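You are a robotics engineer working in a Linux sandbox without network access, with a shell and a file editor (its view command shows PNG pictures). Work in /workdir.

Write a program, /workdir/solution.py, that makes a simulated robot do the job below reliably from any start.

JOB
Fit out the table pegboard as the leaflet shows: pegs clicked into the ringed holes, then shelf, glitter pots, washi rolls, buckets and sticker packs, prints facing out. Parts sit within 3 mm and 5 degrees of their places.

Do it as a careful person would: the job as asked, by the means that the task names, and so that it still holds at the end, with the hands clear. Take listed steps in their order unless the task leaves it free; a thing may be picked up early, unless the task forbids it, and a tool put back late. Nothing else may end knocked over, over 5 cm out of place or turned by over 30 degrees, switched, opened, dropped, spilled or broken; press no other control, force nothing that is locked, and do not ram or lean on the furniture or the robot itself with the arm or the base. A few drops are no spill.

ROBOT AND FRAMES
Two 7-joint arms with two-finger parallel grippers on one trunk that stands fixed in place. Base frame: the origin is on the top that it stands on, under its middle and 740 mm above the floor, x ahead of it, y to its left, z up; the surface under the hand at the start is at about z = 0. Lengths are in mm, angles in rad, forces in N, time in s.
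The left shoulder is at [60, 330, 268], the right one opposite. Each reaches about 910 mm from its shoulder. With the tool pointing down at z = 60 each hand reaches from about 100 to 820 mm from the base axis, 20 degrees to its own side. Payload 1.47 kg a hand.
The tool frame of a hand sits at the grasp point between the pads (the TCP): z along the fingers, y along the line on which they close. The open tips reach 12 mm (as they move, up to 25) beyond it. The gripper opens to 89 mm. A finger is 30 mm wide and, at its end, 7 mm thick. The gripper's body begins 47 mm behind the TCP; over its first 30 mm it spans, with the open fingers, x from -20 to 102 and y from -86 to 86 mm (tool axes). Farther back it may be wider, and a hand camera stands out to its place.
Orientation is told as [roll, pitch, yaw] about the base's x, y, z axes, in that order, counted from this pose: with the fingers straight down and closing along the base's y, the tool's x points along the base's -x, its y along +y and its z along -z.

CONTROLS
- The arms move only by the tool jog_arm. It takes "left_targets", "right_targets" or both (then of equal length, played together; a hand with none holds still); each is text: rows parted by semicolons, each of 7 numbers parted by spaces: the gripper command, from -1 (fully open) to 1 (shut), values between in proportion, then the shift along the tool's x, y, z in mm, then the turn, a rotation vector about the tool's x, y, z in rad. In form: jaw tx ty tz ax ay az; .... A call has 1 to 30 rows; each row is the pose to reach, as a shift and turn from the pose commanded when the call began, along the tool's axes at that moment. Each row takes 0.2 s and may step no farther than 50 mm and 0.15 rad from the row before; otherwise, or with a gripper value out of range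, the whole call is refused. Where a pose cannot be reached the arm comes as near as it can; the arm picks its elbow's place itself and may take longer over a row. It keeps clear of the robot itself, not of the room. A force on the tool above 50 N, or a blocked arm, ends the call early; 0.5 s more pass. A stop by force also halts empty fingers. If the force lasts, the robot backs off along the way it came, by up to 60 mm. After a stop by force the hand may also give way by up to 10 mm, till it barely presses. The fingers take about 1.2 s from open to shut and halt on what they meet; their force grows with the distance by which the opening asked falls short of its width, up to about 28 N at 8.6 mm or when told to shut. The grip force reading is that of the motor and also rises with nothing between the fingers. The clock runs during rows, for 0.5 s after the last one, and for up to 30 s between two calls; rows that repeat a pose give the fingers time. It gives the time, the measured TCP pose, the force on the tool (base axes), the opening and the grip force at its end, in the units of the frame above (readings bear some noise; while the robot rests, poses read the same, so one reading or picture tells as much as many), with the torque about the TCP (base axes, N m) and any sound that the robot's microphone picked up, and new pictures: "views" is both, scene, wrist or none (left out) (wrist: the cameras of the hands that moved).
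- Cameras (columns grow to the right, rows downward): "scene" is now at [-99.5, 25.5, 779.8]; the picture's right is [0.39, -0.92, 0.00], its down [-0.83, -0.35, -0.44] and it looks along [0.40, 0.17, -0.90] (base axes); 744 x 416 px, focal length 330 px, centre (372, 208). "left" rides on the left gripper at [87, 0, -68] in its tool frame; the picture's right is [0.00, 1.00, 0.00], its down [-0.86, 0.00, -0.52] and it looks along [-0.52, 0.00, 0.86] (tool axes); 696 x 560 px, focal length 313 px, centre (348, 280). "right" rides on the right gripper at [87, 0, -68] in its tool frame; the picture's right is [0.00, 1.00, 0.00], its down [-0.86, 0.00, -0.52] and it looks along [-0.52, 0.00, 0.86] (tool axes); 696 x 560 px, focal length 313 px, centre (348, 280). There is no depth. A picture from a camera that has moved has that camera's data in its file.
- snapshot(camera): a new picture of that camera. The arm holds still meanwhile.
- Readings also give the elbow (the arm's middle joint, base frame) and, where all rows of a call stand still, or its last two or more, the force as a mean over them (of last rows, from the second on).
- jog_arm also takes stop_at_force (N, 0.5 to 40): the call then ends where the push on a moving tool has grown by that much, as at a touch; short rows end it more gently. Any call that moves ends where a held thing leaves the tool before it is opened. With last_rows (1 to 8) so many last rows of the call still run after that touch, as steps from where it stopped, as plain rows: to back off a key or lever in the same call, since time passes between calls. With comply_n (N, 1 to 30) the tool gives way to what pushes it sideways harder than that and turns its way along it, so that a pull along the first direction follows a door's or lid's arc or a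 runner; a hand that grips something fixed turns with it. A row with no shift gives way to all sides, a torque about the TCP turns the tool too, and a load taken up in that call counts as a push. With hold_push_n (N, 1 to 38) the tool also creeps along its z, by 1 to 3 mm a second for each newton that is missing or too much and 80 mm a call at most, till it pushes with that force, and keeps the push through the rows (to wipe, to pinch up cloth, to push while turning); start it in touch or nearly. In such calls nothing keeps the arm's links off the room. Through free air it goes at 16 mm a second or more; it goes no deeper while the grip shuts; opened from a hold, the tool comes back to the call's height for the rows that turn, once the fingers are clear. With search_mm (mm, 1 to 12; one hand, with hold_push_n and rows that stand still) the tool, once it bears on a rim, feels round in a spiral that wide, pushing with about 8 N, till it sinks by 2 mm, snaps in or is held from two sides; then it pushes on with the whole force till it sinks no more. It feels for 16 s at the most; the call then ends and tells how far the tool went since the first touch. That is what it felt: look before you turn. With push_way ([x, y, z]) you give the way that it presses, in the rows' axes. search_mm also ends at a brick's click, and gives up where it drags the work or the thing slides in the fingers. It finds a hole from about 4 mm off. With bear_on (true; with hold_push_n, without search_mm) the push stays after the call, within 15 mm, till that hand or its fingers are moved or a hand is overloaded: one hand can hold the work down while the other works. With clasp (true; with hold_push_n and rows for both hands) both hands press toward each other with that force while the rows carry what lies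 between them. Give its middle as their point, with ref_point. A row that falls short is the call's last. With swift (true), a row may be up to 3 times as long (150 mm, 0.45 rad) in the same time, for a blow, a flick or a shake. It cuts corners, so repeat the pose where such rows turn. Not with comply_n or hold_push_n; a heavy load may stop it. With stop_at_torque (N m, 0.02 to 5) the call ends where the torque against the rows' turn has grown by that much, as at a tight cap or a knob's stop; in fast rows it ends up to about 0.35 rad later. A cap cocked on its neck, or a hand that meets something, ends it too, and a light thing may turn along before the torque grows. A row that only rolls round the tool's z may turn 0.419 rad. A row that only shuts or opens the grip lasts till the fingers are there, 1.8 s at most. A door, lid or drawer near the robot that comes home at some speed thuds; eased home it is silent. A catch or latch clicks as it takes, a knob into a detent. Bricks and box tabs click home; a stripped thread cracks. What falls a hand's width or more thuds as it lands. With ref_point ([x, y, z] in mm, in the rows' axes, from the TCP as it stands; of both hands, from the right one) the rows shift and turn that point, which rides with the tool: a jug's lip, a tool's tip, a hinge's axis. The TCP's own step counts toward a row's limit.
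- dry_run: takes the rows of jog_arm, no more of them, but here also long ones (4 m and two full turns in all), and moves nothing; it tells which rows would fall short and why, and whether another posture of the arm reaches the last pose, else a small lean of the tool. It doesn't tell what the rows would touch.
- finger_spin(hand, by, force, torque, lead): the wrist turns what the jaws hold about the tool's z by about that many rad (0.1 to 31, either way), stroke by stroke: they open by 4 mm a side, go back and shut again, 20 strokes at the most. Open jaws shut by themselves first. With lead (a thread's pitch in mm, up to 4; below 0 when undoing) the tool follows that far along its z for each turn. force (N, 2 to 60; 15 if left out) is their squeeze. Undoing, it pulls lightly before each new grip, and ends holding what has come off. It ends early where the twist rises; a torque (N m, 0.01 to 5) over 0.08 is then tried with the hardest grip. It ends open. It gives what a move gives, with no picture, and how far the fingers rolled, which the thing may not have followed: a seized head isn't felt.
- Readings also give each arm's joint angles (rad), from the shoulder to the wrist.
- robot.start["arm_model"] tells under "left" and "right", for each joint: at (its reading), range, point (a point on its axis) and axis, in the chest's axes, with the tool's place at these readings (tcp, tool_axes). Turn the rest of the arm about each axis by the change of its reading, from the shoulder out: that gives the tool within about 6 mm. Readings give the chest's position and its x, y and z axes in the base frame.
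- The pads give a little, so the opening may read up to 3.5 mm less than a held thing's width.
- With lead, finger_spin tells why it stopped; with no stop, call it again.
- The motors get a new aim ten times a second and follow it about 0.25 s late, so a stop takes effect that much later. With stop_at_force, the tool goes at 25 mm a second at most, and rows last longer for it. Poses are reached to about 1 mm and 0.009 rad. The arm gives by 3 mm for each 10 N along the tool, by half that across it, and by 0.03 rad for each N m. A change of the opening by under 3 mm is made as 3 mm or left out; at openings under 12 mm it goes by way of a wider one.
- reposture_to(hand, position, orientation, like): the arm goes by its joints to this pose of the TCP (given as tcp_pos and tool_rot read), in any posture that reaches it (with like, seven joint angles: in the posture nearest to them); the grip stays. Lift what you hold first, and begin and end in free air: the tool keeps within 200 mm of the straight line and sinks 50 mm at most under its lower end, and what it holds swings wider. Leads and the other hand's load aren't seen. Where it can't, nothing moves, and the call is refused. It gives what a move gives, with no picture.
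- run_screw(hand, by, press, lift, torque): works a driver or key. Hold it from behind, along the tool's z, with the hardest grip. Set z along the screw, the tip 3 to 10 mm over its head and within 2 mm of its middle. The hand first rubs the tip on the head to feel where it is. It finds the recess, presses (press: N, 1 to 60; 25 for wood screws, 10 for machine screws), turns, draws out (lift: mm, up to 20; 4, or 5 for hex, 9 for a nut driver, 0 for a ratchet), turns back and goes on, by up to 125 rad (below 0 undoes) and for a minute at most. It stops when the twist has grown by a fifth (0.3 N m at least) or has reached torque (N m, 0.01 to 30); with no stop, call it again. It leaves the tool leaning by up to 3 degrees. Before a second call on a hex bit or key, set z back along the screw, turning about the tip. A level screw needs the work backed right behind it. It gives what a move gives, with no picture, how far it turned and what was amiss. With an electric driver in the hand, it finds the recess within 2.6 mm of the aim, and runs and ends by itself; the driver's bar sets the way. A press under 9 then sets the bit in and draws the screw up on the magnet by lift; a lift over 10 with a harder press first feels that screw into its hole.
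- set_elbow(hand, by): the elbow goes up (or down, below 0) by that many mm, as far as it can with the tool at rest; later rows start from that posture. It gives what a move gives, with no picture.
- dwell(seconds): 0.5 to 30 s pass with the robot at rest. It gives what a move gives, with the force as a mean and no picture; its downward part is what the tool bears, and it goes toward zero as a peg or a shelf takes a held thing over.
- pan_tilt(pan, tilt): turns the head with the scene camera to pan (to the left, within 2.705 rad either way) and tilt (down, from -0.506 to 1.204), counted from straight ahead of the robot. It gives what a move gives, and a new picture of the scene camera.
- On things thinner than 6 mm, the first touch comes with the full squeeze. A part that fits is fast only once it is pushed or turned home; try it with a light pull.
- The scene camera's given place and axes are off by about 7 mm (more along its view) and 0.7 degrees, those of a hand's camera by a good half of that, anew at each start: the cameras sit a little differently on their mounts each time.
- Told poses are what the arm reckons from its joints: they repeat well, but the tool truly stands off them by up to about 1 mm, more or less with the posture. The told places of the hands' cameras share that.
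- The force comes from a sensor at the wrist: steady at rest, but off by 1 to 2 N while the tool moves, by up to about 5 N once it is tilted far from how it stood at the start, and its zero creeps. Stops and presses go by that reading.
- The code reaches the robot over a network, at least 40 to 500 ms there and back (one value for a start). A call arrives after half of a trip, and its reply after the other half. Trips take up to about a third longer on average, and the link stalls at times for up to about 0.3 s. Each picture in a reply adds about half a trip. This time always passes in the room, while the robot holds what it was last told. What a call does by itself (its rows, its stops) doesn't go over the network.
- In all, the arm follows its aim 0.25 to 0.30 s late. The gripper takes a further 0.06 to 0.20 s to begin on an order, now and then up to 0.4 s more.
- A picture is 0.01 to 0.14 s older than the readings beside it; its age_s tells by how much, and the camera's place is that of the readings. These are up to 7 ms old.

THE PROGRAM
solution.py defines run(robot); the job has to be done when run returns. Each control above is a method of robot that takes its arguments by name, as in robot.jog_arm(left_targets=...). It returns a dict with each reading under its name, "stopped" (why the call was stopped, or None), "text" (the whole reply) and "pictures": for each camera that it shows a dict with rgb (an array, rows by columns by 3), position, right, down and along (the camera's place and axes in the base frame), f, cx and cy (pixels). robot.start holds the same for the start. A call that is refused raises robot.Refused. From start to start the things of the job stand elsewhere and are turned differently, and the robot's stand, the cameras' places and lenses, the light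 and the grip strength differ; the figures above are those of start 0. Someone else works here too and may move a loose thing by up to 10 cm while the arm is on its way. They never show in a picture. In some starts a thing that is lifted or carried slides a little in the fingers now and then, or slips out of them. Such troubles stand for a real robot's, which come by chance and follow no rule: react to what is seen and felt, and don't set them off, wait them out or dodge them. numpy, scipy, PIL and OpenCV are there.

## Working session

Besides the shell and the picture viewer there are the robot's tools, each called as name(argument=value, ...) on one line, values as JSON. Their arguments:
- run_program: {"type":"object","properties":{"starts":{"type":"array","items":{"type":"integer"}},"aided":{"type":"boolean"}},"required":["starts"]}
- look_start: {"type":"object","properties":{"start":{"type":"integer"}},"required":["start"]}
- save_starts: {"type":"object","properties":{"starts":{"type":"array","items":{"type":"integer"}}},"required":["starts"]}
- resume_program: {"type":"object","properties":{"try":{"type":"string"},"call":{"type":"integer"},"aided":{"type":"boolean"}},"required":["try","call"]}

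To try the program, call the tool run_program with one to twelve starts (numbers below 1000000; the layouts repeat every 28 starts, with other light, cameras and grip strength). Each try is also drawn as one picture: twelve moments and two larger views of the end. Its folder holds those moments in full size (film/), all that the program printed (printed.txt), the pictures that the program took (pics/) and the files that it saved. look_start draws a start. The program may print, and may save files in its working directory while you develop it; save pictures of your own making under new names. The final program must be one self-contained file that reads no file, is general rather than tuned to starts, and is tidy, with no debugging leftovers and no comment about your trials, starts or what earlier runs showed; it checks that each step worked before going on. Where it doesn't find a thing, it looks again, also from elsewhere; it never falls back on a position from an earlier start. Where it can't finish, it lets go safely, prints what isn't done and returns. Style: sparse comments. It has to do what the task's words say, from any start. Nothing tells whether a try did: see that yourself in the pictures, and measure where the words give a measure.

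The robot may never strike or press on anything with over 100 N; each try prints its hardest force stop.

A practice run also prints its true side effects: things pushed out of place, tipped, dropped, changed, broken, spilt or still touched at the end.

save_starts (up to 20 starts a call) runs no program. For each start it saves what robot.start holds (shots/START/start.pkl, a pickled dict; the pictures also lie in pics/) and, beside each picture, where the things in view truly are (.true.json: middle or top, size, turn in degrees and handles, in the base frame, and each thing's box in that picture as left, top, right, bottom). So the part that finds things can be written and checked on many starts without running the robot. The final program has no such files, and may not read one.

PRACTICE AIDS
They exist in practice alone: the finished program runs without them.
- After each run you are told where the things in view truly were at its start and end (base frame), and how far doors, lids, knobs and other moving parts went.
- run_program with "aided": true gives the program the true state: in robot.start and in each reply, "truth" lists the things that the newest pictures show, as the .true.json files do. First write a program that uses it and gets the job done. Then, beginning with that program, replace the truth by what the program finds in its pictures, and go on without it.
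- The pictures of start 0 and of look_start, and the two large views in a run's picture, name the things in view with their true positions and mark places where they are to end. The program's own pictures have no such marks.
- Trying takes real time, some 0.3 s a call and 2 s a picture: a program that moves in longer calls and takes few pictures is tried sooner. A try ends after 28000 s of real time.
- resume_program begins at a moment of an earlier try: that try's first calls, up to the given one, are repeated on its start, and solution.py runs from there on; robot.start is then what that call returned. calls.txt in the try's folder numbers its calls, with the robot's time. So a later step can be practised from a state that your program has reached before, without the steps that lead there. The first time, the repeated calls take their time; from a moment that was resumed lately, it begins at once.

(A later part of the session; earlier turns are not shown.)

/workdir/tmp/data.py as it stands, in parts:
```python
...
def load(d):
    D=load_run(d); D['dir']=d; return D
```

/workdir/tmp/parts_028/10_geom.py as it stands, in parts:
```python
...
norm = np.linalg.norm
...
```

run_program(starts=[169,171,174,182,185,188,190,193,194,195], aided=true)

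```text
start 169: the program ran to its end; ended at 2836 s after 1123 calls; force stops 0; side effects: none; picture: runs/028_start169/film.png
truly, at the start (base frame, mm): pot shelf middle [217.0, 476.0, 15.0], turned -168.0 degrees; gold glitter pot middle [500.0, 265.0, 22.0], turned -165.0 degrees; pink glitter pot middle [335.0, 325.0, 28.0], turned 90.0 degrees; blue glitter pot middle [443.0, 350.0, 28.0], turned -141.0 degrees; black dotted washi roll middle [181.0, -233.0, 8.0], turned 152.0 degrees; pink dotted washi roll middle [109.0, -118.0, 8.0], turned 42.0 degrees; teal dotted washi roll middle [265.0, -127.0, 14.0], turned 24.0 degrees; teal mini bucket middle [326.0, -236.0, 54.0], turned -68.0 degrees; red mini bucket middle [358.0, -91.0, 54.0], turned -54.0 degrees; star sticker pack middle [445.0, -195.0, 53.0], turned -90.0 degrees; dot sticker pack middle [445.0, -85.0, 53.0], turned -90.0 degrees; beech peg middle [360.0, 490.0, 49.0], turned 90.0 degrees; beech peg middle [360.0, 445.0, 49.0], turned 90.0 degrees; beech peg middle [360.0, 400.0, 49.0], turned 90.0 degrees; beech peg middle [405.0, 490.0, 49.0], turned 90.0 degrees; beech peg middle [405.0, 445.0, 49.0], turned 90.0 degrees
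truly, at the end (base frame, mm): pot shelf middle [541.0, 269.0, 248.0], turned -91.0 degrees; gold glitter pot middle [541.0, 330.0, 273.0], turned -165.0 degrees; pink glitter pot middle [540.0, 268.0, 272.0], turned -68.0 degrees; blue glitter pot middle [539.0, 208.0, 272.0], turned 160.0 degrees; black dotted washi roll middle [542.0, 341.0, 91.0], turned 88.0 degrees; pink dotted washi roll middle [545.0, 269.0, 90.0], turned -91.0 degrees; teal dotted washi roll middle [541.0, 199.0, 90.0], turned 90.0 degrees; teal mini bucket middle [531.0, 60.0, 131.0], turned -90.0 degrees; red mini bucket middle [531.0, -81.0, 130.0], turned -89.0 degrees; star sticker pack middle [547.0, 60.0, 274.0], turned -91.0 degrees; dot sticker pack middle [546.0, -81.0, 274.0], turned -90.0 degrees; beech peg middle [550.0, 199.0, 100.0], turned 92.0 degrees; beech peg middle [551.0, 270.0, 99.0], turned -90.0 degrees; beech peg middle [551.0, 340.0, 100.0], turned 91.0 degrees; beech peg middle [551.0, -80.0, 169.0], turned -96.0 degrees; beech peg middle [551.0, 60.0, 170.0], turned -90.0 degrees
   !! the left arm did not get through (stopped in row 21 (left hand): the held thing left the tool; the commanded pose is now the measured one) [57.13  0.32] call 259
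   !! the left arm did not get through (stopped in row 12 (left hand): the held thing left the tool; the commanded pose is now the measured one) [29.65  0.26] call 476
   !! the right arm did not get through (None) [53.98  0.13] call 815
   !! the right arm did not get through (None) [54.08  0.13] call 816
   !! the right arm did not get through (None) [54.08  0.13] call 817
   !! the right arm did not get through (None) [945.37   2.56] call 818
   !! the right arm did not get through (None) [945.37   2.56] call 820
   !! the right arm did not get through (None) [54.16  0.08] call 835
   !! the right arm did not get through (None) [53.55  0.09] call 836
   !! the right arm did not get through (None) [53.55  0.09] call 837
   !! the right arm did not get through (None) [2.23 0.31] call 859
   !! the right arm did not get through (None) [17.24  0.57] call 861
   !! the right arm did not get through (None) [17.07  0.55] call 863
   !! the right arm did not get through (None) [978.81   2.55] call 864

start 171: the program ran to its end; ended at 1656 s after 765 calls; force stops 0; side effects: none; picture: runs/028_start171/film.png
truly, at the start (base frame, mm): pot shelf middle [235.0, 444.0, 16.0], turned 102.0 degrees; gold glitter pot middle [461.0, 315.0, 28.0], turned 95.0 degrees; pink glitter pot middle [336.0, 272.0, 28.0], turned 78.0 degrees; blue glitter pot middle [388.0, 281.0, 28.0], turned 9.0 degrees; black dotted washi roll middle [146.0, -213.0, 8.0], turned -37.0 degrees; pink dotted washi roll middle [184.0, -54.0, 8.0], turned -22.0 degrees; teal dotted washi roll middle [255.0, -206.0, 14.0], turned -34.0 degrees; teal mini bucket middle [370.0, -221.0, 54.0], turned 32.0 degrees; red mini bucket middle [387.0, -23.0, 54.0], turned 41.0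 degrees; star sticker pack middle [446.0, -179.0, 54.0], turned -89.0 degrees; dot sticker pack middle [450.0, -68.0, 53.0], turned -89.0 degrees; beech peg middle [353.0, 472.0, 49.0], turned 95.0 degrees; beech peg middle [357.0, 427.0, 49.0], turned 95.0 degrees; beech peg middle [360.0, 382.0, 49.0], turned 95.0 degrees; beech peg middle [398.0, 475.0, 49.0], turned 95.0 degrees; beech peg middle [401.0, 430.0, 49.0], turned 95.0 degrees
truly, at the end (base frame, mm): pot shelf middle [542.0, 270.0, 248.0], turned 91.0 degrees; gold glitter pot middle [542.0, 329.0, 273.0], turned 140.0 degrees; pink glitter pot middle [542.0, 269.0, 273.0], turned -86.0 degrees; blue glitter pot middle [542.0, 209.0, 273.0], turned 110.0 degrees; black dotted washi roll middle [544.0, 340.0, 90.0], turned -92.0 degrees; pink dotted washi roll middle [542.0, 271.0, 91.0], turned -91.0 degrees; teal dotted washi roll middle [544.0, 200.0, 91.0], turned -87.0 degrees; teal mini bucket middle [530.0, 59.0, 131.0], turned 90.0 degrees; red mini bucket middle [531.0, -81.0, 130.0], turned 90.0 degrees; star sticker pack middle [546.0, 59.0, 274.0], turned -90.0 degrees; dot sticker pack middle [546.0, -79.0, 274.0], turned -90.0 degrees; beech peg middle [551.0, 200.0, 100.0], turned -91.0 degrees; beech peg middle [551.0, 270.0, 100.0], turned -90.0 degrees; beech peg middle [551.0, 340.0, 100.0], turned 88.0 degrees; beech peg middle [551.0, -80.0, 169.0], turned 90.0 degrees; beech peg middle [551.0, 60.0, 169.0], turned 94.0 degrees
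   !! the right arm did not get through (None) [1017.65    2.43] call 506

start 174: the program ran to its end; ended at 2320 s after 1039 calls; force stops 0; side effects: none; picture: runs/028_start174/film.png
truly, at the start (base frame, mm): pot shelf middle [163.0, 162.0, 15.0], turned 10.0 degrees; gold glitter pot middle [439.0, 131.0, 28.0], turned 28.0 degrees; pink glitter pot middle [325.0, 159.0, 28.0], turned 94.0 degrees; blue glitter pot middle [319.0, 214.0, 28.0], turned 74.0 degrees; black dotted washi roll middle [161.0, -210.0, 8.0], turned -116.0 degrees; pink dotted washi roll middle [263.0, -286.0, 14.0], turned -7.0 degrees; teal dotted washi roll middle [185.0, -287.0, 8.0], turned -16.0 degrees; teal mini bucket middle [373.0, -445.0, 54.0], turned 145.0 degrees; red mini bucket middle [385.0, -301.0, 54.0], turned 13.0 degrees; star sticker pack middle [451.0, -398.0, 53.0], turned -88.0 degrees; dot sticker pack middle [448.0, -288.0, 53.0], turned -88.0 degrees; beech peg middle [365.0, 282.0, 49.0], turned 85.0 degrees; beech peg middle [361.0, 237.0, 49.0], turned 85.0 degrees; beech peg middle [358.0, 192.0, 49.0], turned 85.0 degrees; beech peg middle [410.0, 278.0, 49.0], turned 85.0 degrees; beech peg middle [406.0, 233.0, 49.0], turned 85.0 degrees
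truly, at the end (base frame, mm): pot shelf middle [543.0, 71.0, 248.0], turned 90.0 degrees; gold glitter pot middle [542.0, 130.0, 273.0], turned -44.0 degrees; pink glitter pot middle [542.0, 70.0, 273.0], turned 10.0 degrees; blue glitter pot middle [542.0, 11.0, 273.0], turned -121.0 degrees; black dotted washi roll middle [543.0, 140.0, 90.0], turned 89.0 degrees; pink dotted washi roll middle [543.0, 71.0, 91.0], turned -90.0 degrees; teal dotted washi roll middle [542.0, 0.0, 91.0], turned -89.0 degrees; teal mini bucket middle [531.0, -141.0, 130.0], turned 91.0 degrees; red mini bucket middle [531.0, -279.0, 131.0], turned 89.0 degrees; star sticker pack middle [546.0, -139.0, 275.0], turned -90.0 degrees; dot sticker pack middle [546.0, -280.0, 274.0], turned -90.0 degrees; beech peg middle [551.0, 0.0, 100.0], turned 90.0 degrees; beech peg middle [551.0, 70.0, 100.0], turned 91.0 degrees; beech peg middle [551.0, 140.0, 100.0], turned 90.0 degrees; beech peg middle [550.0, 140.0, 239.0], turned -91.0 degrees; beech peg middle [551.0, -280.0, 170.0], turned -90.0 degrees

start 182: the program ran to its end; ended at 3092 s after 1503 calls; force stops 0; side effects: none; picture: runs/028_start182/film.png
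truly, at the start (base frame, mm): pot shelf middle [204.0, 292.0, 16.0], turned -105.0 degrees; gold glitter pot middle [438.0, 282.0, 28.0], turned -43.0 degrees; pink glitter pot middle [315.0, 281.0, 28.0], turned 43.0 degrees; blue glitter pot middle [419.0, 344.0, 28.0], turned 161.0 degrees; black dotted washi roll middle [266.0, -293.0, 14.0], turned 108.0 degrees; pink dotted washi roll middle [232.0, -181.0, 14.0], turned -102.0 degrees; teal dotted washi roll middle [85.0, -235.0, 8.0], turned 67.0 degrees; teal mini bucket middle [361.0, -233.0, 54.0], turned 115.0 degrees; red mini bucket middle [342.0, -88.0, 54.0], turned -76.0 degrees; star sticker pack middle [445.0, -245.0, 53.0], turned -90.0 degrees; dot sticker pack middle [445.0, -135.0, 53.0], turned -90.0 degrees; beech peg middle [320.0, 467.0, 49.0], turned 96.0 degrees; beech peg middle [325.0, 422.0, 49.0], turned 96.0 degrees; beech peg middle [329.0, 377.0, 49.0], turned 96.0 degrees; beech peg middle [365.0, 472.0, 49.0], turned 96.0 degrees; beech peg middle [369.0, 427.0, 49.0], turned 96.0 degrees
truly, at the end (base frame, mm): pot shelf middle [538.0, 219.0, 247.0], turned -89.0 degrees; gold glitter pot middle [536.0, 278.0, 272.0], turned -129.0 degrees; pink glitter pot middle [539.0, 218.0, 272.0], turned -10.0 degrees; blue glitter pot middle [539.0, 160.0, 272.0], turned 49.0 degrees; black dotted washi roll middle [542.0, 289.0, 91.0], turned -90.0 degrees; pink dotted washi roll middle [545.0, 220.0, 90.0], turned 89.0 degrees; teal dotted washi roll middle [543.0, 151.0, 91.0], turned -91.0 degrees; teal mini bucket middle [531.0, 9.0, 131.0], turned 90.0 degrees; red mini bucket middle [532.0, -130.0, 131.0], turned -89.0 degrees; star sticker pack middle [547.0, 10.0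, 274.0], turned -90.0 degrees; dot sticker pack middle [546.0, -130.0, 274.0], turned -90.0 degrees; beech peg middle [551.0, 150.0, 100.0], turned -91.0 degrees; beech peg middle [551.0, 220.0, 100.0], turned -120.0 degrees; beech peg middle [551.0, 290.0, 100.0], turned 90.0 degrees; beech peg middle [550.0, 290.0, 238.0], turned 91.0 degrees; beech peg middle [551.0, -130.0, 170.0], turned 90.0 degrees
   !! the right arm did not get through (None) [68.82  0.15] call 500
   !! the right arm did not get through (None) [68.88  0.15] call 501
   !! the right arm did not get through (None) [68.88  0.15] call 502
   !! the right arm did not get through (None) [25.44  0.03] call 510
   !! the right arm did not get through (None) [943.19   2.38] call 514
   !! the right arm did not get through (None) [943.29   2.37] call 526
   !! the right arm did not get through (None) [943.36   2.37] call 528
   !! the right arm did not get through (None) [59.73  0.05] call 544
   !! the right arm did not get through (None) [59.73  0.05] call 545
   !! the right arm did not get through (None) [59.76  0.05] call 546
   !! the right arm did not get through (None) [38.84  0.15] call 572
   !! the right arm did not get through (None) [38.82  0.15] call 573
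   !! the right arm did not get through (None) [38.03  0.15] call 574
   !! the left arm did not get through (stopped in row 9 (left hand): the arm was blocked (forearm on something outside); the commanded pose is now the measured one) [417.45   2.86] call 727
   !! the left arm did not get through (stopped in row 3 (left hand): the arm was blocked (forearm on something outside); the commanded pose is now the measured one) [397.65   2.81] call 729
Not done: shelf (the hands can't get at it).

start 185: the program ran to its end; ended at 1756 s after 822 calls; force stops 0; side effects: none; picture: runs/028_start185/film.png
truly, at the start (base frame, mm): pot shelf middle [82.0, 502.0, 12.0], turned 63.0 degrees; gold glitter pot middle [377.0, 552.0, 28.0], turned -73.0 degrees; pink glitter pot middle [500.0, 651.0, 22.0], turned 80.0 degrees; blue glitter pot middle [304.0, 584.0, 28.0], turned -91.0 degrees; black dotted washi roll middle [115.0, 141.0, 8.0], turned -176.0 degrees; pink dotted washi roll middle [159.0, 73.0, 8.0], turned 177.0 degrees; teal dotted washi roll middle [264.0, -40.0, 14.0], turned -169.0 degrees; teal mini bucket middle [382.0, -30.0, 54.0], turned 2.0 degrees; red mini bucket middle [356.0, 100.0, 54.0], turned -113.0 degrees; star sticker pack middle [445.0, 5.0, 53.0], turned -90.0 degrees; dot sticker pack middle [445.0, 115.0, 53.0], turned -90.0 degrees; beech peg middle [360.0, 690.0, 49.0], turned 90.0 degrees; beech peg middle [360.0, 645.0, 49.0], turned 90.0 degrees; beech peg middle [360.0, 600.0, 49.0], turned 90.0 degrees; beech peg middle [405.0, 690.0, 49.0], turned 90.0 degrees; beech peg middle [405.0, 645.0, 49.0], turned 90.0 degrees
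truly, at the end (base frame, mm): pot shelf middle [543.0, 470.0, 248.0], turned -90.0 degrees; gold glitter pot middle [542.0, 531.0, 273.0], turned -14.0 degrees; pink glitter pot middle [542.0, 470.0, 273.0], turned 68.0 degrees; blue glitter pot middle [541.0, 411.0, 273.0], turned 10.0 degrees; black dotted washi roll middle [541.0, 541.0, 90.0], turned -88.0 degrees; pink dotted washi roll middle [541.0, 470.0, 90.0], turned -89.0 degrees; teal dotted washi roll middle [544.0, 400.0, 90.0], turned -102.0 degrees; teal mini bucket middle [531.0, 260.0, 130.0], turned -90.0 degrees; red mini bucket middle [532.0, 120.0, 130.0], turned -91.0 degrees; star sticker pack middle [545.0, 261.0, 274.0], turned -90.0 degrees; dot sticker pack middle [546.0, 121.0, 275.0], turned -91.0 degrees; beech peg middle [551.0, 400.0, 100.0], turned -91.0 degrees; beech peg middle [551.0, 470.0, 100.0], turned -91.0 degrees; beech peg middle [550.0, 540.0, 100.0], turned 90.0 degrees; beech peg middle [550.0, 540.0, 239.0], turned 91.0 degrees; beech peg middle [551.0, 120.0, 169.0], turned -89.0 degrees

start 188: the program ran to its end; ended at 1571 s after 744 calls; force stops 0; side effects: none; picture: runs/028_start188/film.png
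truly, at the start (base frame, mm): pot shelf middle [201.0, 172.0, 15.0], turned -45.0 degrees; gold glitter pot middle [440.0, 42.0, 28.0], turned 84.0 degrees; pink glitter pot middle [322.0, 37.0, 28.0], turned 159.0 degrees; blue glitter pot middle [339.0, 83.0, 28.0], turned -11.0 degrees; black dotted washi roll middle [208.0, -455.0, 14.0], turned 73.0 degrees; pink dotted washi roll middle [127.0, -455.0, 8.0], turned 116.0 degrees; teal dotted washi roll middle [223.0, -351.0, 14.0], turned -70.0 degrees; teal mini bucket middle [344.0, -452.0, 54.0], turned -82.0 degrees; red mini bucket middle [330.0, -307.0, 54.0], turned 71.0 degrees; star sticker pack middle [395.0, -489.0, 53.0], turned -107.0 degrees; dot sticker pack middle [427.0, -384.0, 53.0], turned -107.0 degrees; beech peg middle [364.0, 216.0, 49.0], turned 84.0 degrees; beech peg middle [359.0, 171.0, 49.0], turned 84.0 degrees; beech peg middle [354.0, 127.0, 49.0], turned 84.0 degrees; beech peg middle [408.0, 211.0, 49.0], turned 84.0 degrees; beech peg middle [403.0, 166.0, 49.0], turned 84.0 degrees
truly, at the end (base frame, mm): pot shelf middle [543.0, -30.0, 248.0], turned 90.0 degrees; gold glitter pot middle [543.0, 29.0, 272.0], turned 53.0 degrees; pink glitter pot middle [542.0, -31.0, 272.0], turned 116.0 degrees; blue glitter pot middle [543.0, -90.0, 272.0], turned -71.0 degrees; black dotted washi roll middle [543.0, 41.0, 91.0], turned 91.0 degrees; pink dotted washi roll middle [544.0, -30.0, 91.0], turned 89.0 degrees; teal dotted washi roll middle [542.0, -101.0, 91.0], turned 90.0 degrees; teal mini bucket middle [531.0, -240.0, 130.0], turned -90.0 degrees; red mini bucket middle [530.0, -381.0, 130.0], turned 91.0 degrees; star sticker pack middle [547.0, -239.0, 275.0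], turned -91.0 degrees; dot sticker pack middle [545.0, -381.0, 274.0], turned -90.0 degrees; beech peg middle [551.0, -100.0, 100.0], turned 91.0 degrees; beech peg middle [551.0, -30.0, 100.0], turned -72.0 degrees; beech peg middle [551.0, 40.0, 100.0], turned 91.0 degrees; beech peg middle [551.0, -380.0, 169.0], turned -89.0 degrees; beech peg middle [551.0, -240.0, 169.0], turned 19.0 degrees

start 190: the program ran to its end; ended at 2019 s after 833 calls; force stops 0; side effects: none; picture: runs/028_start190/film.png
truly, at the start (base frame, mm): pot shelf middle [94.0, 565.0, 15.0], turned 56.0 degrees; gold glitter pot middle [383.0, 575.0, 28.0], turned 105.0 degrees; pink glitter pot middle [268.0, 526.0, 28.0], turned -130.0 degrees; blue glitter pot middle [328.0, 589.0, 28.0], turned 6.0 degrees; black dotted washi roll middle [61.0, 210.0, 8.0], turned -166.0 degrees; pink dotted washi roll middle [208.0, 193.0, 14.0], turned 90.0 degrees; teal dotted washi roll middle [108.0, 11.0, 8.0], turned -5.0 degrees; teal mini bucket middle [328.0, 65.0, 54.0], turned 28.0 degrees; red mini bucket middle [292.0, 147.0, 54.0], turned -179.0 degrees; star sticker pack middle [396.0, 61.0, 53.0], turned -90.0 degrees; dot sticker pack middle [396.0, 171.0, 53.0], turned -90.0 degrees; beech peg middle [249.0, 710.0, 49.0], turned 105.0 degrees; beech peg middle [260.0, 667.0, 49.0], turned 105.0 degrees; beech peg middle [272.0, 623.0, 49.0], turned 105.0 degrees; beech peg middle [292.0, 722.0, 49.0], turned 105.0 degrees; beech peg middle [304.0, 678.0, 49.0], turned 105.0 degrees
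truly, at the end (base frame, mm): pot shelf middle [492.0, 520.0, 248.0], turned 90.0 degrees; gold glitter pot middle [491.0, 579.0, 273.0], turned 133.0 degrees; pink glitter pot middle [491.0, 520.0, 273.0], turned -9.0 degrees; blue glitter pot middle [491.0, 459.0, 273.0], turned 53.0 degrees; black dotted washi roll middle [492.0, 589.0, 91.0], turned -89.0 degrees; pink dotted washi roll middle [493.0, 520.0, 91.0], turned 92.0 degrees; teal dotted washi roll middle [493.0, 452.0, 91.0], turned 91.0 degrees; teal mini bucket middle [481.0, 310.0, 130.0], turned -89.0 degrees; red mini bucket middle [479.0, 170.0, 131.0], turned 89.0 degrees; star sticker pack middle [496.0, 311.0, 274.0], turned -90.0 degrees; dot sticker pack middle [496.0, 170.0, 275.0], turned -90.0 degrees; beech peg middle [501.0, 450.0, 100.0], turned -91.0 degrees; beech peg middle [501.0, 520.0, 100.0], turned 90.0 degrees; beech peg middle [501.0, 590.0, 100.0], turned 90.0 degrees; beech peg middle [501.0, 590.0, 239.0], turned -84.0 degrees; beech peg middle [501.0, 170.0, 170.0], turned -89.0 degrees

start 193: the program ran to its end; ended at 1922 s after 862 calls; force stops 0; side effects: none; picture: runs/028_start193/film.png
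truly, at the start (base frame, mm): pot shelf middle [187.0, 509.0, 16.0], turned 137.0 degrees; gold glitter pot middle [408.0, 330.0, 28.0], turned 88.0 degrees; pink glitter pot middle [278.0, 347.0, 28.0], turned -80.0 degrees; blue glitter pot middle [349.0, 332.0, 28.0], turned 88.0 degrees; black dotted washi roll middle [92.0, -44.0, 8.0], turned 146.0 degrees; pink dotted washi roll middle [197.0, -43.0, 14.0], turned 179.0 degrees; teal dotted washi roll middle [218.0, -209.0, 14.0], turned -35.0 degrees; teal mini bucket middle [292.0, -195.0, 54.0], turned -90.0 degrees; red mini bucket middle [305.0, -65.0, 54.0], turned -81.0 degrees; star sticker pack middle [395.0, -195.0, 53.0], turned -90.0 degrees; dot sticker pack middle [395.0, -85.0, 53.0], turned -90.0 degrees; beech peg middle [320.0, 499.0, 49.0], turned 87.0 degrees; beech peg middle [318.0, 454.0, 49.0], turned 87.0 degrees; beech peg middle [316.0, 409.0, 49.0], turned 87.0 degrees; beech peg middle [365.0, 497.0, 49.0], turned 87.0 degrees; beech peg middle [363.0, 452.0, 49.0], turned 87.0 degrees
truly, at the end (base frame, mm): pot shelf middle [492.0, 270.0, 248.0], turned -90.0 degrees; gold glitter pot middle [493.0, 330.0, 273.0], turned -168.0 degrees; pink glitter pot middle [492.0, 269.0, 273.0], turned 84.0 degrees; blue glitter pot middle [492.0, 211.0, 272.0], turned -161.0 degrees; black dotted washi roll middle [493.0, 341.0, 91.0], turned 91.0 degrees; pink dotted washi roll middle [493.0, 270.0, 91.0], turned 90.0 degrees; teal dotted washi roll middle [493.0, 201.0, 91.0], turned 89.0 degrees; teal mini bucket middle [481.0, 59.0, 130.0], turned -90.0 degrees; red mini bucket middle [480.0, -80.0, 130.0], turned -90.0 degrees; star sticker pack middle [496.0, 60.0, 274.0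], turned -90.0 degrees; dot sticker pack middle [496.0, -79.0, 274.0], turned -90.0 degrees; beech peg middle [501.0, 200.0, 100.0], turned -90.0 degrees; beech peg middle [501.0, 270.0, 100.0], turned -89.0 degrees; beech peg middle [501.0, 340.0, 100.0], turned 89.0 degrees; beech peg middle [500.0, -80.0, 169.0], turned 91.0 degrees; beech peg middle [501.0, 60.0, 169.0], turned -153.0 degrees

start 194: the program ran to its end; ended at 4095 s after 1226 calls; force stops 0; side effects: pb pot pink on the floor; picture: runs/028_start194/film.png
truly, at the start (base frame, mm): pot shelf middle [211.0, 182.0, 15.0], turned -165.0 degrees; gold glitter pot middle [406.0, 197.0, 28.0], turned -5.0 degrees; pink glitter pot middle [320.0, 339.0, 28.0], turned 177.0 degrees; blue glitter pot middle [346.0, 206.0, 28.0], turned 30.0 degrees; black dotted washi roll middle [74.0, -182.0, 8.0], turned -140.0 degrees; pink dotted washi roll middle [263.0, -162.0, 14.0], turned 90.0 degrees; teal dotted washi roll middle [177.0, -130.0, 8.0], turned -103.0 degrees; teal mini bucket middle [368.0, -268.0, 54.0], turned 83.0 degrees; red mini bucket middle [348.0, -184.0, 54.0], turned -90.0 degrees; star sticker pack middle [451.0, -293.0, 53.0], turned -90.0 degrees; dot sticker pack middle [450.0, -183.0, 53.0], turned -90.0 degrees; beech peg middle [354.0, 382.0, 49.0], turned 90.0 degrees; beech peg middle [354.0, 337.0, 49.0], turned 90.0 degrees; beech peg middle [354.0, 292.0, 49.0], turned 90.0 degrees; beech peg middle [399.0, 381.0, 49.0], turned 90.0 degrees; beech peg middle [399.0, 336.0, 49.0], turned 90.0 degrees
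truly, at the end (base frame, mm): pot shelf middle [220.0, 101.0, 27.0], turned 4.0 degrees; gold glitter pot middle [339.0, 180.0, 32.0], turned 111.0 degrees; blue glitter pot middle [314.0, 159.0, 31.0], turned 106.0 degrees; black dotted washi roll middle [74.0, -182.0, 8.0], turned -140.0 degrees; pink dotted washi roll middle [263.0, -162.0, 14.0], turned 90.0 degrees; teal dotted washi roll middle [177.0, -130.0, 8.0], turned -103.0 degrees; teal mini bucket middle [368.0, -268.0, 54.0], turned 83.0 degrees; red mini bucket middle [348.0, -184.0, 54.0], turned -90.0 degrees; star sticker pack middle [451.0, -293.0, 53.0], turned -90.0 degrees; dot sticker pack middle [450.0, -183.0, 53.0], turned -90.0 degrees; beech peg middle [551.0, 100.0, 100.0], turned 91.0 degrees; beech peg middle [551.0, 170.0, 100.0], turned 92.0 degrees; beech peg middle [551.0, 240.0, 100.0], turned 90.0 degrees; beech peg middle [551.0, 240.0, 240.0], turned 101.0 degrees; beech peg middle [551.0, -180.0, 170.0], turned 90.0 degrees; beech peg middle [504.0, -32.0, 6.0], turned 44.0 degrees
   !! the left arm did not get through (stopped in row 26 (left hand): the held thing left the tool; the commanded pose is now the measured one) [190.38   1.12] call 779
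Traceback (most recent call last):
  File "solution.py", line 2590, in run
    try: _run(robot)
         ~~~~^^^^^^^
  File "solution.py", line 2445, in run
    job.fit_out()
    ~~~~~~~~~~~^^
  File "solution.py", line 2425, in fit_out
    self.work_on(part, patient)
    ~~~~~~~~~~~~^^^^^^^^^^^^^^^
  File "solution.py", line 2413, in work_on
    self.advance(part)
    ~~~~~~~~~~~~^^^^^^
  File "solution.py", line 2529, in g
    b=before(self,*a,**k) if before else None
      ~~~~~~^^^^^^^^^^^^^
  File "solution.py", line 2597, in _cap
    if j.rig.now['time']>CAP: raise RuntimeError('time cap')
                              ^^^^^^^^^^^^^^^^^^^^^^^^^^^^^^
RuntimeError: time cap

start 195: the program ran to its end; ended at 1853 s after 853 calls; force stops 0; side effects: none; picture: runs/028_start195/film.png
truly, at the start (base frame, mm): pot shelf middle [263.0, 167.0, 18.0], turned -80.0 degrees; gold glitter pot middle [468.0, 127.0, 28.0], turned 100.0 degrees; pink glitter pot middle [324.0, 159.0, 28.0], turned -158.0 degrees; blue glitter pot middle [421.0, 136.0, 28.0], turned -74.0 degrees; black dotted washi roll middle [126.0, -249.0, 8.0], turned -160.0 degrees; pink dotted washi roll middle [275.0, -252.0, 14.0], turned 10.0 degrees; teal dotted washi roll middle [232.0, -365.0, 14.0], turned 46.0 degrees; teal mini bucket middle [326.0, -361.0, 54.0], turned -165.0 degrees; red mini bucket middle [342.0, -285.0, 54.0], turned -90.0 degrees; star sticker pack middle [445.0, -395.0, 53.0], turned -90.0 degrees; dot sticker pack middle [445.0, -285.0, 53.0], turned -90.0 degrees; beech peg middle [345.0, 273.0, 49.0], turned 100.0 degrees; beech peg middle [353.0, 229.0, 49.0], turned 100.0 degrees; beech peg middle [361.0, 184.0, 49.0], turned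 100.0 degrees; beech peg middle [389.0, 281.0, 49.0], turned 100.0 degrees; beech peg middle [397.0, 237.0, 49.0], turned 100.0 degrees
truly, at the end (base frame, mm): pot shelf middle [542.0, 70.0, 248.0], turned -91.0 degrees; gold glitter pot middle [543.0, 130.0, 273.0], turned 99.0 degrees; pink glitter pot middle [541.0, 71.0, 273.0], turned -172.0 degrees; blue glitter pot middle [541.0, 11.0, 273.0], turned -121.0 degrees; black dotted washi roll middle [542.0, 141.0, 90.0], turned 86.0 degrees; pink dotted washi roll middle [542.0, 70.0, 91.0], turned -89.0 degrees; teal dotted washi roll middle [541.0, 1.0, 91.0], turned 92.0 degrees; teal mini bucket middle [531.0, -139.0, 130.0], turned 90.0 degrees; red mini bucket middle [530.0, -280.0, 131.0], turned -90.0 degrees; star sticker pack middle [546.0, -139.0, 274.0], turned -91.0 degrees; dot sticker pack middle [546.0, -280.0, 275.0], turned -90.0 degrees; beech peg middle [551.0, 1.0, 100.0], turned -91.0 degrees; beech peg middle [551.0, 71.0, 100.0], turned -88.0 degrees; beech peg middle [551.0, 141.0, 100.0], turned 90.0 degrees; beech peg middle [551.0, 140.0, 239.0], turned 95.0 degrees; beech peg middle [551.0, -280.0, 170.0], turned 90.0 degrees
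```

```bash
cd /workdir; python tmp/dr.py 028; for s in 169 171 174 182 185 188 190 193 194 195; do echo $s $(grep '>>> END' runs/028_start$s/log.txt | cut -c1-100) troubles: $(grep '!trouble' runs/028_start$s/log.txt | awk '{print $NF}' | sort | uniq -c | tr '\n' ' ') mends $(grep -c '>>> mend' runs/028_start$s/log.txt) press $(grep -c '>>> press' runs/028_start$s/log.txt); done; cat tmp/lg.sh
```

```text
169 NAT peg 8 484 101 263  .72@479,233,6 g5 P OK
169 NAT shelf 327 89 219  .73@356,118,12 g26 H P OK
194 NAT peg 4 398 291 143  x x !route x x x x x !seek
194 NAT shelf 198 83 134  .69@220,102,27 g39 x x .71@220,102,27 !pick g39 x x !look !look x x !seek !route .63@221,102,27 g39 x x x x x x x !seek
169 >>> END 2836.1 cpu 308 rss 407 board [575.2 130.8 100.5] [] troubles: 14 expect 7 fail 1 pick mends 5 press 0
171 >>> END 1655.5 cpu 146 rss 380 board [575.7 129.5 100. ] [] troubles: 1 expect 1 route mends 0 press 0
174 >>> END 2320.2 cpu 216 rss 413 board [575.4 -70.1 99.9] [] troubles: 7 back_out 2 call 5 fail 1 glide 1 pick 1 route mends 1 press 5
182 >>> END 3091.9 cpu 198 rss 320 board [574.6 81.1 100.3] ['shelf'] troubles: 3 advance 8 back_out 15 expect 2 fail 1 look mends 7 press 2
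185 >>> END 1755.8 cpu 146 rss 314 board [573.9 330.5 100.1] [] troubles: 6 fail mends 2 press 0
188 >>> END 1570.9 cpu 130 rss 338 board [ 576.1 -170.4 100.3] [] troubles: mends 0 press 0
190 >>> END 2018.6 cpu 153 rss 322 board [525.9 380. 100. ] [] troubles: 3 call 1 look 1 route mends 0 press 0
193 >>> END 1922.1 cpu 168 rss 313 board [525.5 130.2 100.5] [] troubles: 1 fail 1 look 3 route mends 2 press 0
194 >>> END 4095.3 cpu 1523 rss 514 board [574.8 30.8 100. ] ['peg 4', 'shelf', 'gold pot', 'pink pot', troubles: 1 back_out 1 call 4 carry_on 1 expect 3 fail 6 look 3 pick 2 route 4 seek mends 0 press 0
195 >>> END 1852.4 cpu 149 rss 335 board [576. -70.9 100. ] [] troubles: 1 look mends 3 press 0
#!/bin/bash
# lg.sh run start 'from-regex' lines
grep '>>>' runs/$1_start$2/log.txt | cut -c5- | sed -n "/$3/,\$p" | head -${4:-20} | sed -E 's/\[ +/[/g; s/ +/ /g; s/\. /  /g; s/ +/ /g; s/ \]/]/g' | cut -c1-${5:-170}
```

```bash
cd /workdir && grep '>>>' runs/028_start194/log.txt | grep -v "find \|  slid\| seat 1" | sed 's/  */ /g' | cut -c4-170 | awk 'NR>20' | head -130
```

```text
 search [709. 299.] v18l,19l,20l 0.28 [734. 393. 48.] -
 search [549. 251.] v18l,19l,20l 0.30 [596. 190. 10.] -
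 search [485. 235.] v18l,19l,20l 0.34 [399. 292. 49.] -
 search [-47. 102.] v18l,19l,20l,21l 0.55 [-54. 121. 50.] -
 search [-47. 158.] v18l,19l,20l,21l 0.55 [-28. 120. 65.] -
 search [585. 239.] v18l,19l,20l,21l 0.24 [597. 231. 24.] -
 search [217. 583.] v19l,20l,21l,22l 0.53 [174. 571. 18.] -
 search [133. 579.] v19l,20l,21l,22l 0.53 [ 87. 572. 17.] -
 search [ 77. 583.] v19l,20l,21l,22l 0.52 [ 89. 569. 19.] -
 search [388. 568.] v23l,24l 0.42 [343. 599. 41.] -
 verify 0.00 None
 search [ 581. -173.] v22l,23l,24l,25l 0.53 [ 616. -143. 7.] -
 search [589. 27.] v22l,23l,24l,25l 0.61 [558. 3. 48.] -
 search [121. 583.] v22l,23l,24l,25l 0.48 [ 85. 575. 36.] -
 search [558. 3.] v26l,27l 0.30 [566. 79. 44.] -
 verify 0.00 None
 connect left leeway 1000 ok False cpu 2
 !trouble no clear way for the arm route
 search [-54. 121.] v28r,29l 0.29 [ 13. 168. 129.] -
 verify 0.00 None
 search [-28. 120.] v30l,31l 0.29 [ 10. 207. 116.] -
 verify 0.00 None
 search [ 87. 572.] v32l,33l 0.35 [141. 672. 22.] -
 verify 0.00 None
 search [577. 243.] v31l,32l,33l,34l 0.00
 search [ 589. -169.] v31l,32l,33l,34l 0.57 [ 575. -152. 14.] -
 search [ -43. -166.] v31l,32l,33l,34l 0.53 [-141. -165. 11.] -
 search [ 593. -169.] v32l,33l,34l,35r 0.53 [ 537. -214. 44.] -
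 search [ 493. -149.] v32l,33l,34l,35r 0.49 [ 526. -232. 24.] -
 search [ 589. -113.] v32l,33l,34l,35r 0.51 [ 498. -130. 38.] -
 search [ 575. -152.] v36r,37r 0.47 [ 589. -128. 29.] -
 verify 0.00 None
 search [ -47. -166.] v35r,36r,37r,38r 0.61 [ -41. -131. 61.] -
 search [ 473. -333.] v35r,36r,37r,38r 0.55 [ 484. -345. 87.] -
 search [217. -93.] v35r,36r,37r,38r 0.00
 search [ 505. -177.] v36r,37r,38r,39r 0.35 [ 526. -149. 17.] -
 search [ 477. -333.] v36r,37r,38r,39r 0.53 [ 461. -330. 124.] -
 search [ 493. -121.] v36r,37r,38r,39r 0.53 [ 570. -134. 39.] -
 search [ -41. -131.] v40r,41r 0.54 [-105. -79. 38.] -
 verify 0.00 None
 hunt cpu 92 t 386 found False
 !trouble it is not to be found seek
 pick peg 5 t638 #239 left cost 3.3 g0
 confirm v43l True L0.68 moved [0.4 0.5 0.1] est-true [-0. 0.7 0.2] yaw 90 tilt 0
 place t665 #251 cost 1.6
 pick peg 6 t686 #260 left cost 4.1 g2
 confirm v45l True L0.67 moved [ 0.1 0.5 -0.2] est-true [0.4 1.2 0.1] yaw 90 tilt 0
 place t709 #270 cost 1.9
 !trouble reposture_to was refused: it found no way there; nothing moved call
 measure v47l,48r L0.68 slide [ 1. -0.5 2.2 0. -0. -0. ] arm [0. 0. 0.] w 11.6 est-true [ 0.1 1. -0.3] yaw 92 tilt 90
 pick peg 7 t762 #294 left cost 2.0 g2
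 confirm v49l True L0.71 moved [-0.7 -0.7 -0. ] -
 feel stopped #299 stopped in row 4 (left hand): the force on the tool changed by as much [ -7.6 -27.9 41.1] [ 1.7 -2.5 2.8]
 !trouble the fingers missed it fail
 pick peg 7 t775 #302 left cost 2.2 g0
 confirm v50l True L0.71 moved [0. 0.5 0.1] -
 place t797 #312 cost 1.3
 measure v52l,53r L0.72 slide [-0.7 -0.2 0.4 -0. -0.6 0. ] arm [ 0.3 0. -0. ] w 11.9 -
 pick peg 8 t839 #329 left cost 2.4 g0
 confirm v54l True L0.74 moved [ 0.1 -0.9 -0. ] -
 place t858 #338 cost 1.4
 pick peg 9 t876 #346 left cost 2.6 g0
 confirm v56l True L0.70 moved [ 0.1 0.2 -0.1] -
 !trouble the arm can't follow fail
 pick peg 9 t888 #351 left cost 2.2 g0
 confirm v57l True L0.79 moved [0.3 0.8 0.1] -
 place t911 #364 cost 1.6
 measure v59l,60r L0.81 slide [-0.2 -0.1 -0.4 0.1 -0.5 -0. ] arm [ 0. 0.2 -0.1] w 11.9 -
 SEEK peg 4 #407 fallen True near [398.12 291.35 143.46]
 search [397. 291.] v61l,62l 0.54 [403. 285. 65.] -
 search [399. 337.] v61l,62l 0.44 [398. 294. 47.] -
 search [437. 227.] v61l,62l 0.55 [407. 276. 46.] -
 search [697. 307.] v61l,62l 0.53 [708. 316. 27.] -
 search [593. 67.] v61l,62l 0.66 [582. 15. 24.] -
 search [582. 15.] v63l,64l 0.60 [592. 5. 11.] -
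 verify 0.60 [592.1 5.5 10.7 68.9 69. -69.5]
 hunt cpu 17 t 53 found True
 SEEK peg 4 #424 fallen True near [592.06 5.47 10.71]
 search [493. 7.] v65l,66l 0.33 [576. -41. 24.] -
 search [399. 337.] v65l,66l 0.61 [418. 322. 48.] -
 search [581. 239.] v65l,66l 0.60 [575. 248. 9.] -
 search [589. 3.] v65l,66l 0.38 [595. -33. 11.] -
 search [589. -53.] v65l,66l 0.43 [586. -86. 3.] -
 search [ 589. -173.] v65l,66l,67l 0.41 [ 585. -133. 5.] -
 search [ 589. -117.] v65l,66l,67l 0.38 [596. -94. 11.] -
 search [589. -61.] v65l,66l,67l 0.31 [596. -49. 11.] -
 search [418. 322.] v68l,69l 0.34 [395. 291. 52.] -
 verify 0.00 None
 !trouble no place to look from look
 !trouble no place to look from look
 search [597. 239.] v66l,67l,68l,69l 0.46 [586. 213. 26.] -
 search [589. -9.] v66l,67l,68l,69l 0.21 [598. 13. 9.] -
 search [693. 303.] v66l,67l,68l,69l 0.34 [692. 353. 18.] -
 search [575. 248.] v70l,71l 0.50 [567. 233. 42.] -
 verify 0.00 None
 search [701. 303.] v69l,70l,71l,72l 0.34 [669. 306. 2.] -
 search [593. 23.] v69l,70l,71l,72l 0.12 [598. 19. 13.] -
 search [693. 583.] v69l,70l,71l,72l 0.69 [717. 611. 39.] -
 search [717. 611.] v73l,74l 0.51 [715. 557. 57.] -
 verify 0.00 None
 search [713. 243.] v72l,73l,74l,75r 0.36 [685. 209. 28.] -
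 search [ 585. -173.] v72l,73l,74l,75r 0.00
 search [713. 299.] v72l,73l,74l,75r 0.32 [744. 303. 16.] -
 search [ 593. -169.] v73l,74l,75r,76r 0.00
 search [589. -73.] v73l,74l,75r,76r 0.06 [587. -7. 20.] -
 search [589. -17.] v73l,74l,75r,76r 0.06 [587. -4. 19.] -
 search [586. 213.] v79l,80l 0.50 [555. 182. 50.] -
 verify 0.00 None
 search [721. 275.] v78r,79l,80l,81l 0.22 [720. 330. 16.] -
 search [589. -37.] v78r,79l,80l,81l 0.44 [539. -59. 22.] -
 search [589. 19.] v78r,79l,80l,81l 0.49 [548. -12. 46.] -
 search [548. -12.] v82l,83l 0.42 [594. 44. 13.] -
 verify 0.00 None
 search [539. -59.] v84l,85l 0.32 [583. -84. 13.] -
 verify 0.00 None
 search [586. -86.] v86l,87l 0.43 [586. -82. 2.] -
 verify 0.00 None
 hunt cpu 106 t 386 found False
 !trouble it is not to be found seek
 SEEK peg 4 #554 fallen True near [592.06 5.47 10.71]
 search [493. 7.] v89r,90r 0.52 [584. -21. 4.] -
 search [399. 337.] v89r,90r 0.00
 search [589. -17.] v89r,90r 0.55 [584. -43. 4.] -
 search [589. -73.] v89r,90r 0.54 [584. -86. 4.] -
 search [ 585. -177.] v89r,90r 0.57 [ 558. -123. 46.] -
 search [589. -85.] v89r,90r,91r 0.54 [ 575. -128. 20.] -
 search [593. -5.] v89r,90r,91r 0.55 [595. -14. 5.] -
 search [581. 107.] v89r,90r,91r 0.54 [584. 54. 3.] -
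 !trouble no place to look from look
 !trouble no place to look from look
```

```bash
cd /workdir && export OMP_NUM_THREADS=1 && tmp/lg.sh 028 194 'pick peg 4' 10; cat > tmp/tr.py <<'EOF'
# tr.py run start key : changes of the true places of things over the shots
import sys,pickle,numpy as np
D=pickle.load(open(f'runs/{sys.argv[1]}_start{sys.argv[2]}/shots.pkl','rb')); last={}
for i,s in enumerate(D['shots']):
    for t in s['truth'] or []:
        if not any(k in t['name'] for k in sys.argv[3].split(',')): continue
        c=np.array(t['centre']); L=last.setdefault(t['name'],[])
        if not any(np.linalg.norm(c-x)<float(sys.argv[4]) for x in (L if 'peg' in t['name'] else L[-1:])):
            L.append(c); print('v',i,'#',s['call'],'t',s['now']['time'],t['name'],c,'yaw',t['yaw'],'tilt',t['tilt'])
EOF
python tmp/tr.py 028 194 peg,shelf,glitter,tray 4 | tail -60
```

```text
pick peg 4 t229 #91 left cost 2.8 g2
 confirm v17l True L0.67 moved [-0.4 -0.7 -0] -
 !trouble stopped in row 5 (left hand): the held thing left the tool; the commanded pose is now the measured one pick
 DROP peg 4 #101 at [398 291 143.] hung False
 SEEK peg 4 #101 fallen True near [398.12 291.35 143.46]
 search [397 291.] v18l,19l 0.36 [357 292 52.] -
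 search [399 336.] v18l,19l 0.36 [357 292 52.] -
 search [357 583.] v18l,19l 0.58 [388 568 36.] -
 search [297 583.] v18l,19l 0.31 [224 598 5.] -
 search [237 583.] v18l,19l 0.31 [225 597 6.] -
v 1 # 7 t 15.9 pot shelf [211. 182.  15.] yaw -165.0 tilt 2
v 1 # 7 t 15.9 gold glitter pot [406. 197.  28.] yaw -5.0 tilt 0
v 1 # 7 t 15.9 pink glitter pot [320. 339.  28.] yaw 177.0 tilt 0
v 1 # 7 t 15.9 blue glitter pot [346. 206.  28.] yaw 30.0 tilt 0
v 1 # 7 t 15.9 beech peg [354. 382.  49.] yaw 90.0 tilt 0
v 1 # 7 t 15.9 beech peg [354. 337.  49.] yaw 90.0 tilt 0
v 1 # 7 t 15.9 beech peg [354. 292.  49.] yaw 90.0 tilt 0
v 1 # 7 t 15.9 beech peg [399. 381.  49.] yaw 90.0 tilt 0
v 1 # 7 t 15.9 beech peg [399. 336.  49.] yaw 90.0 tilt 0
v 12 # 51 t 138.8 beech peg [499. 241. 100.] yaw 90.0 tilt 90
v 13 # 60 t 158.0 beech peg [551. 240. 100.] yaw 90.0 tilt 91
v 14 # 69 t 178.2 beech peg [498. 171.  99.] yaw 88.0 tilt 90
v 15 # 78 t 198.6 beech peg [551. 170. 100.] yaw 92.0 tilt 91
v 16 # 86 t 217.7 beech peg [499. 100.  99.] yaw 90.0 tilt 90
v 17 # 95 t 237.4 beech peg [551. 100. 100.] yaw 91.0 tilt 90
v 44 # 255 t 674.1 beech peg [ 501. -181.  172.] yaw 90.0 tilt 89
v 45 # 265 t 697.7 beech peg [ 551. -180.  170.] yaw 90.0 tilt 91
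v 46 # 277 t 722.5 beech peg [501. 240. 241.] yaw 92.0 tilt 90
v 49 # 298 t 768.6 beech peg [551. 240. 240.] yaw 101.0 tilt 90
v 113 # 683 t 1832.5 pot shelf [205. 160.  16.] yaw -175.0 tilt 3
v 113 # 683 t 1832.5 gold glitter pot [339. 180.  32.] yaw 111.0 tilt 3
v 113 # 683 t 1832.5 pink glitter pot [-301.  261. -725.] yaw 75.0 tilt 90
v 113 # 683 t 1832.5 blue glitter pot [314. 159.  31.] yaw 106.0 tilt 3
v 126 # 770 t 2090.0 pot shelf [298. -89. 241.] yaw 120.0 tilt 1
v 128 # 784 t 2121.8 pot shelf [220. 101.  27.] yaw 4.0 tilt 90
```

```bash
cd /workdir && grep '>>>' runs/028_start194/log.txt | grep -v "  slid\| seat 1\| search" | sed 's/  */ /g' | cut -c4-190 | sed -n '/pick shelf/,$p' | head -80
```

```text
 pick shelf t1899 #705 right cost 1.3 g14
 confirm v118r,119r False L0.28 moved [0. 0. 0.] est-true [ 5.8 22.1 -1.2] yaw -175 tilt 3
 SEEK shelf #724 fallen False near [210.8 182.06 14.84]
 find gold pot v120l,121l False L0.66 [406. 197.3 28.2 -0.2 -0.1 -1.8] was [406. 197. 28.] est-true [67. 17.3 -3.8] yaw 111 tilt 3
 find pink pot v120l,121l False L0.25 [319.9 339.4 28. 0.5 -0.3 -1.9] was [320. 339. 28.] est-true [620.9 78.4 753. ] yaw 75 tilt 90
 find blue pot v120l,121l False L0.62 [345.1 206.3 28. -0.2 -0.4 -4.1] was [345. 206. 28.] est-true [31.1 47.3 -3. ] yaw 106 tilt 3
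 review blue pot v120l,121l moved [-31. -46. 3.] est-true [0.5 1.1 0.4] yaw 106 tilt 3
 find gold pot v122l,123l False L0.63 [406. 197.3 28.2 -0.2 -0.1 -1.8] was [406. 197. 28.] est-true [67. 17.3 -3.8] yaw 111 tilt 3
 verify 0.83 [204.7 160.4 15.6 -0. -2.7 4.7]
 hunt cpu 56 t 77 found True
 !trouble it was not where it had been pick
 pick shelf t2032 #746 right cost 1.5 g5
 confirm v124r,125r True L0.82 moved [-0.2 0.1 -1.1] est-true [-0.6 0.5 -1.4] yaw -175 tilt 3
 find pink pot v124r,125r False L0.34 [319.9 339.4 28. 0.5 -0.3 -1.9] was [320. 339. 28.] est-true [620.9 78.4 753. ] yaw 75 tilt 90
 hand_over t2071 #763 cost 5.2
 measure v126l,127r L0.73 slide [ 1.6 -0.5 0.6 0.1 0.2 -0.7] arm [0. 0. 0.] w 53.9 est-true [-0.9 0.2 -0.7] yaw 120 tilt 1
 place t2103 #777 cost 1.4
 !trouble the left arm did not get through (stopped in row 26 (left hand): the held thing left the tool; the commanded pose is now the measured one) expect
 !trouble the left arm did not get through (stopped in row 26 (left hand): the held thing left the tool; the commanded pose is now the measured one) fail
 DROP shelf #780 at [198. 83. 134.] hung False
 SEEK shelf #780 fallen True near [197.94 82.99 134.46]
 verify 0.69 [ 220.4 101.6 27. 4.5 -125.2 -125.2]
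 hunt cpu 140 t 249 found True
 pick shelf t2365 #833 left cost 2.8 g39
 confirm v136l,137l False L0.56 moved [0. 0. 0.] est-true [0.4 0.6 0. ] yaw 4 tilt 90
 SEEK shelf #845 fallen True near [220.43 101.59 27.02]
 find gold pot v138l,139l False L0.62 [406. 197.3 28.2 -0.2 -0.1 -1.8] was [406. 197. 28.] est-true [67. 17.3 -3.8] yaw 111 tilt 3
 review gold pot v138l,139l moved [-67. -13. 4.] est-true [ 0.5 4.1 -0.2] yaw 111 tilt 3
 verify 0.00 None
 review star pack v148l,149l moved [-0. 1. 3.] est-true [0.2 1.9 4.7] yaw -90 tilt 7
 review dot pack v148l,149l moved [ 1. -3. 2.] est-true [0.9 0.4 3.2] yaw -90 tilt 7
 verify 0.00 None
 find pink pot v150l,151l False L0.39 [319.9 339.4 28. 0.5 -0.3 -1.9] was [320. 339. 28.] est-true [620.9 78.4 753. ] yaw 75 tilt 90
 verify 0.71 [ 220.5 101.6 27. 4.5 -125.2 -125.2]
 hunt cpu 176 t 347 found True
 !trouble it was not where it had been pick
 pick shelf t2746 #932 left cost 3.5 g39
 confirm v152l,153l False L0.55 moved [0. 0. 0.] est-true [ 0.5 0.6 -0. ] yaw 4 tilt 90
 SEEK shelf #941 fallen True near [220.5 101.57 27. ]
 verify 0.00 None
 find peg tray v163l,164l False L0.65 [338.8 292.4 0.5 0.1 -0.1 -0.4] was [339. 292. 1.] no truth
 find pink pot v163l,164l False L0.29 [319.9 339.4 28. 0.5 -0.3 -1.9] was [320. 339. 28.] est-true [620.9 78.4 753. ] yaw 75 tilt 90
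 verify 0.00 None
 !trouble no place to look from look
 !trouble no place to look from look
 verify 0.00 None
 verify 0.00 None
 hunt cpu 216 t 460 found False
 !trouble it is not to be found seek
 SEEK shelf #1049 fallen True near [220.5 101.57 27. ]
 connect left leeway 1000 ok False cpu 2
 !trouble no clear way for the arm route
 verify 0.63 [ 220.7 101.6 27. 4.6 -125.2 -125.2]
 hunt cpu 168 t 225 found True
 pick shelf t3447 #1084 left cost 2.9 g39
 confirm v180l,181l False L0.57 moved [0. 0. 0.] est-true [0.7 0.6 0. ] yaw 4 tilt 90
 SEEK shelf #1093 fallen True near [220.65 101.57 27.02]
 verify 0.00 None
 find peg tray v189l,190l False L0.57 [338.8 292.4 0.5 0.1 -0.1 -0.4] was [339. 292. 1.] no truth
 find pink pot v189l,190l False L0.51 [319.9 339.4 28. 0.5 -0.3 -1.9] was [320. 339. 28.] est-true [620.9 78.4 753. ] yaw 75 tilt 90
 verify 0.00 None
 review star pack v192r,193r moved [-1. -1. -4.] est-true [-0.9 0.9 0.3] yaw -90 tilt 7
 verify 0.00 None
 verify 0.00 None
 verify 0.00 None
 verify 0.00 None
 find pink pot v204l,205l False L0.37 [319.9 339.4 28. 0.5 -0.3 -1.9] was [320. 339. 28.] est-true [620.9 78.4 753. ] yaw 75 tilt 90
 verify 0.00 None
 hunt cpu 339 t 622 found False
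 !trouble it is not to be found seek
 Traceback (most recent call last):
 END 4095.3 cpu 1523 rss 514 board [574.8 30.8 100. ] ['peg 4', 'shelf', 'gold pot', 'pink pot', 'blue pot', 'black roll', 'pink roll', 'teal roll', 'teal bucket', 'red bucket', 'star pac
```

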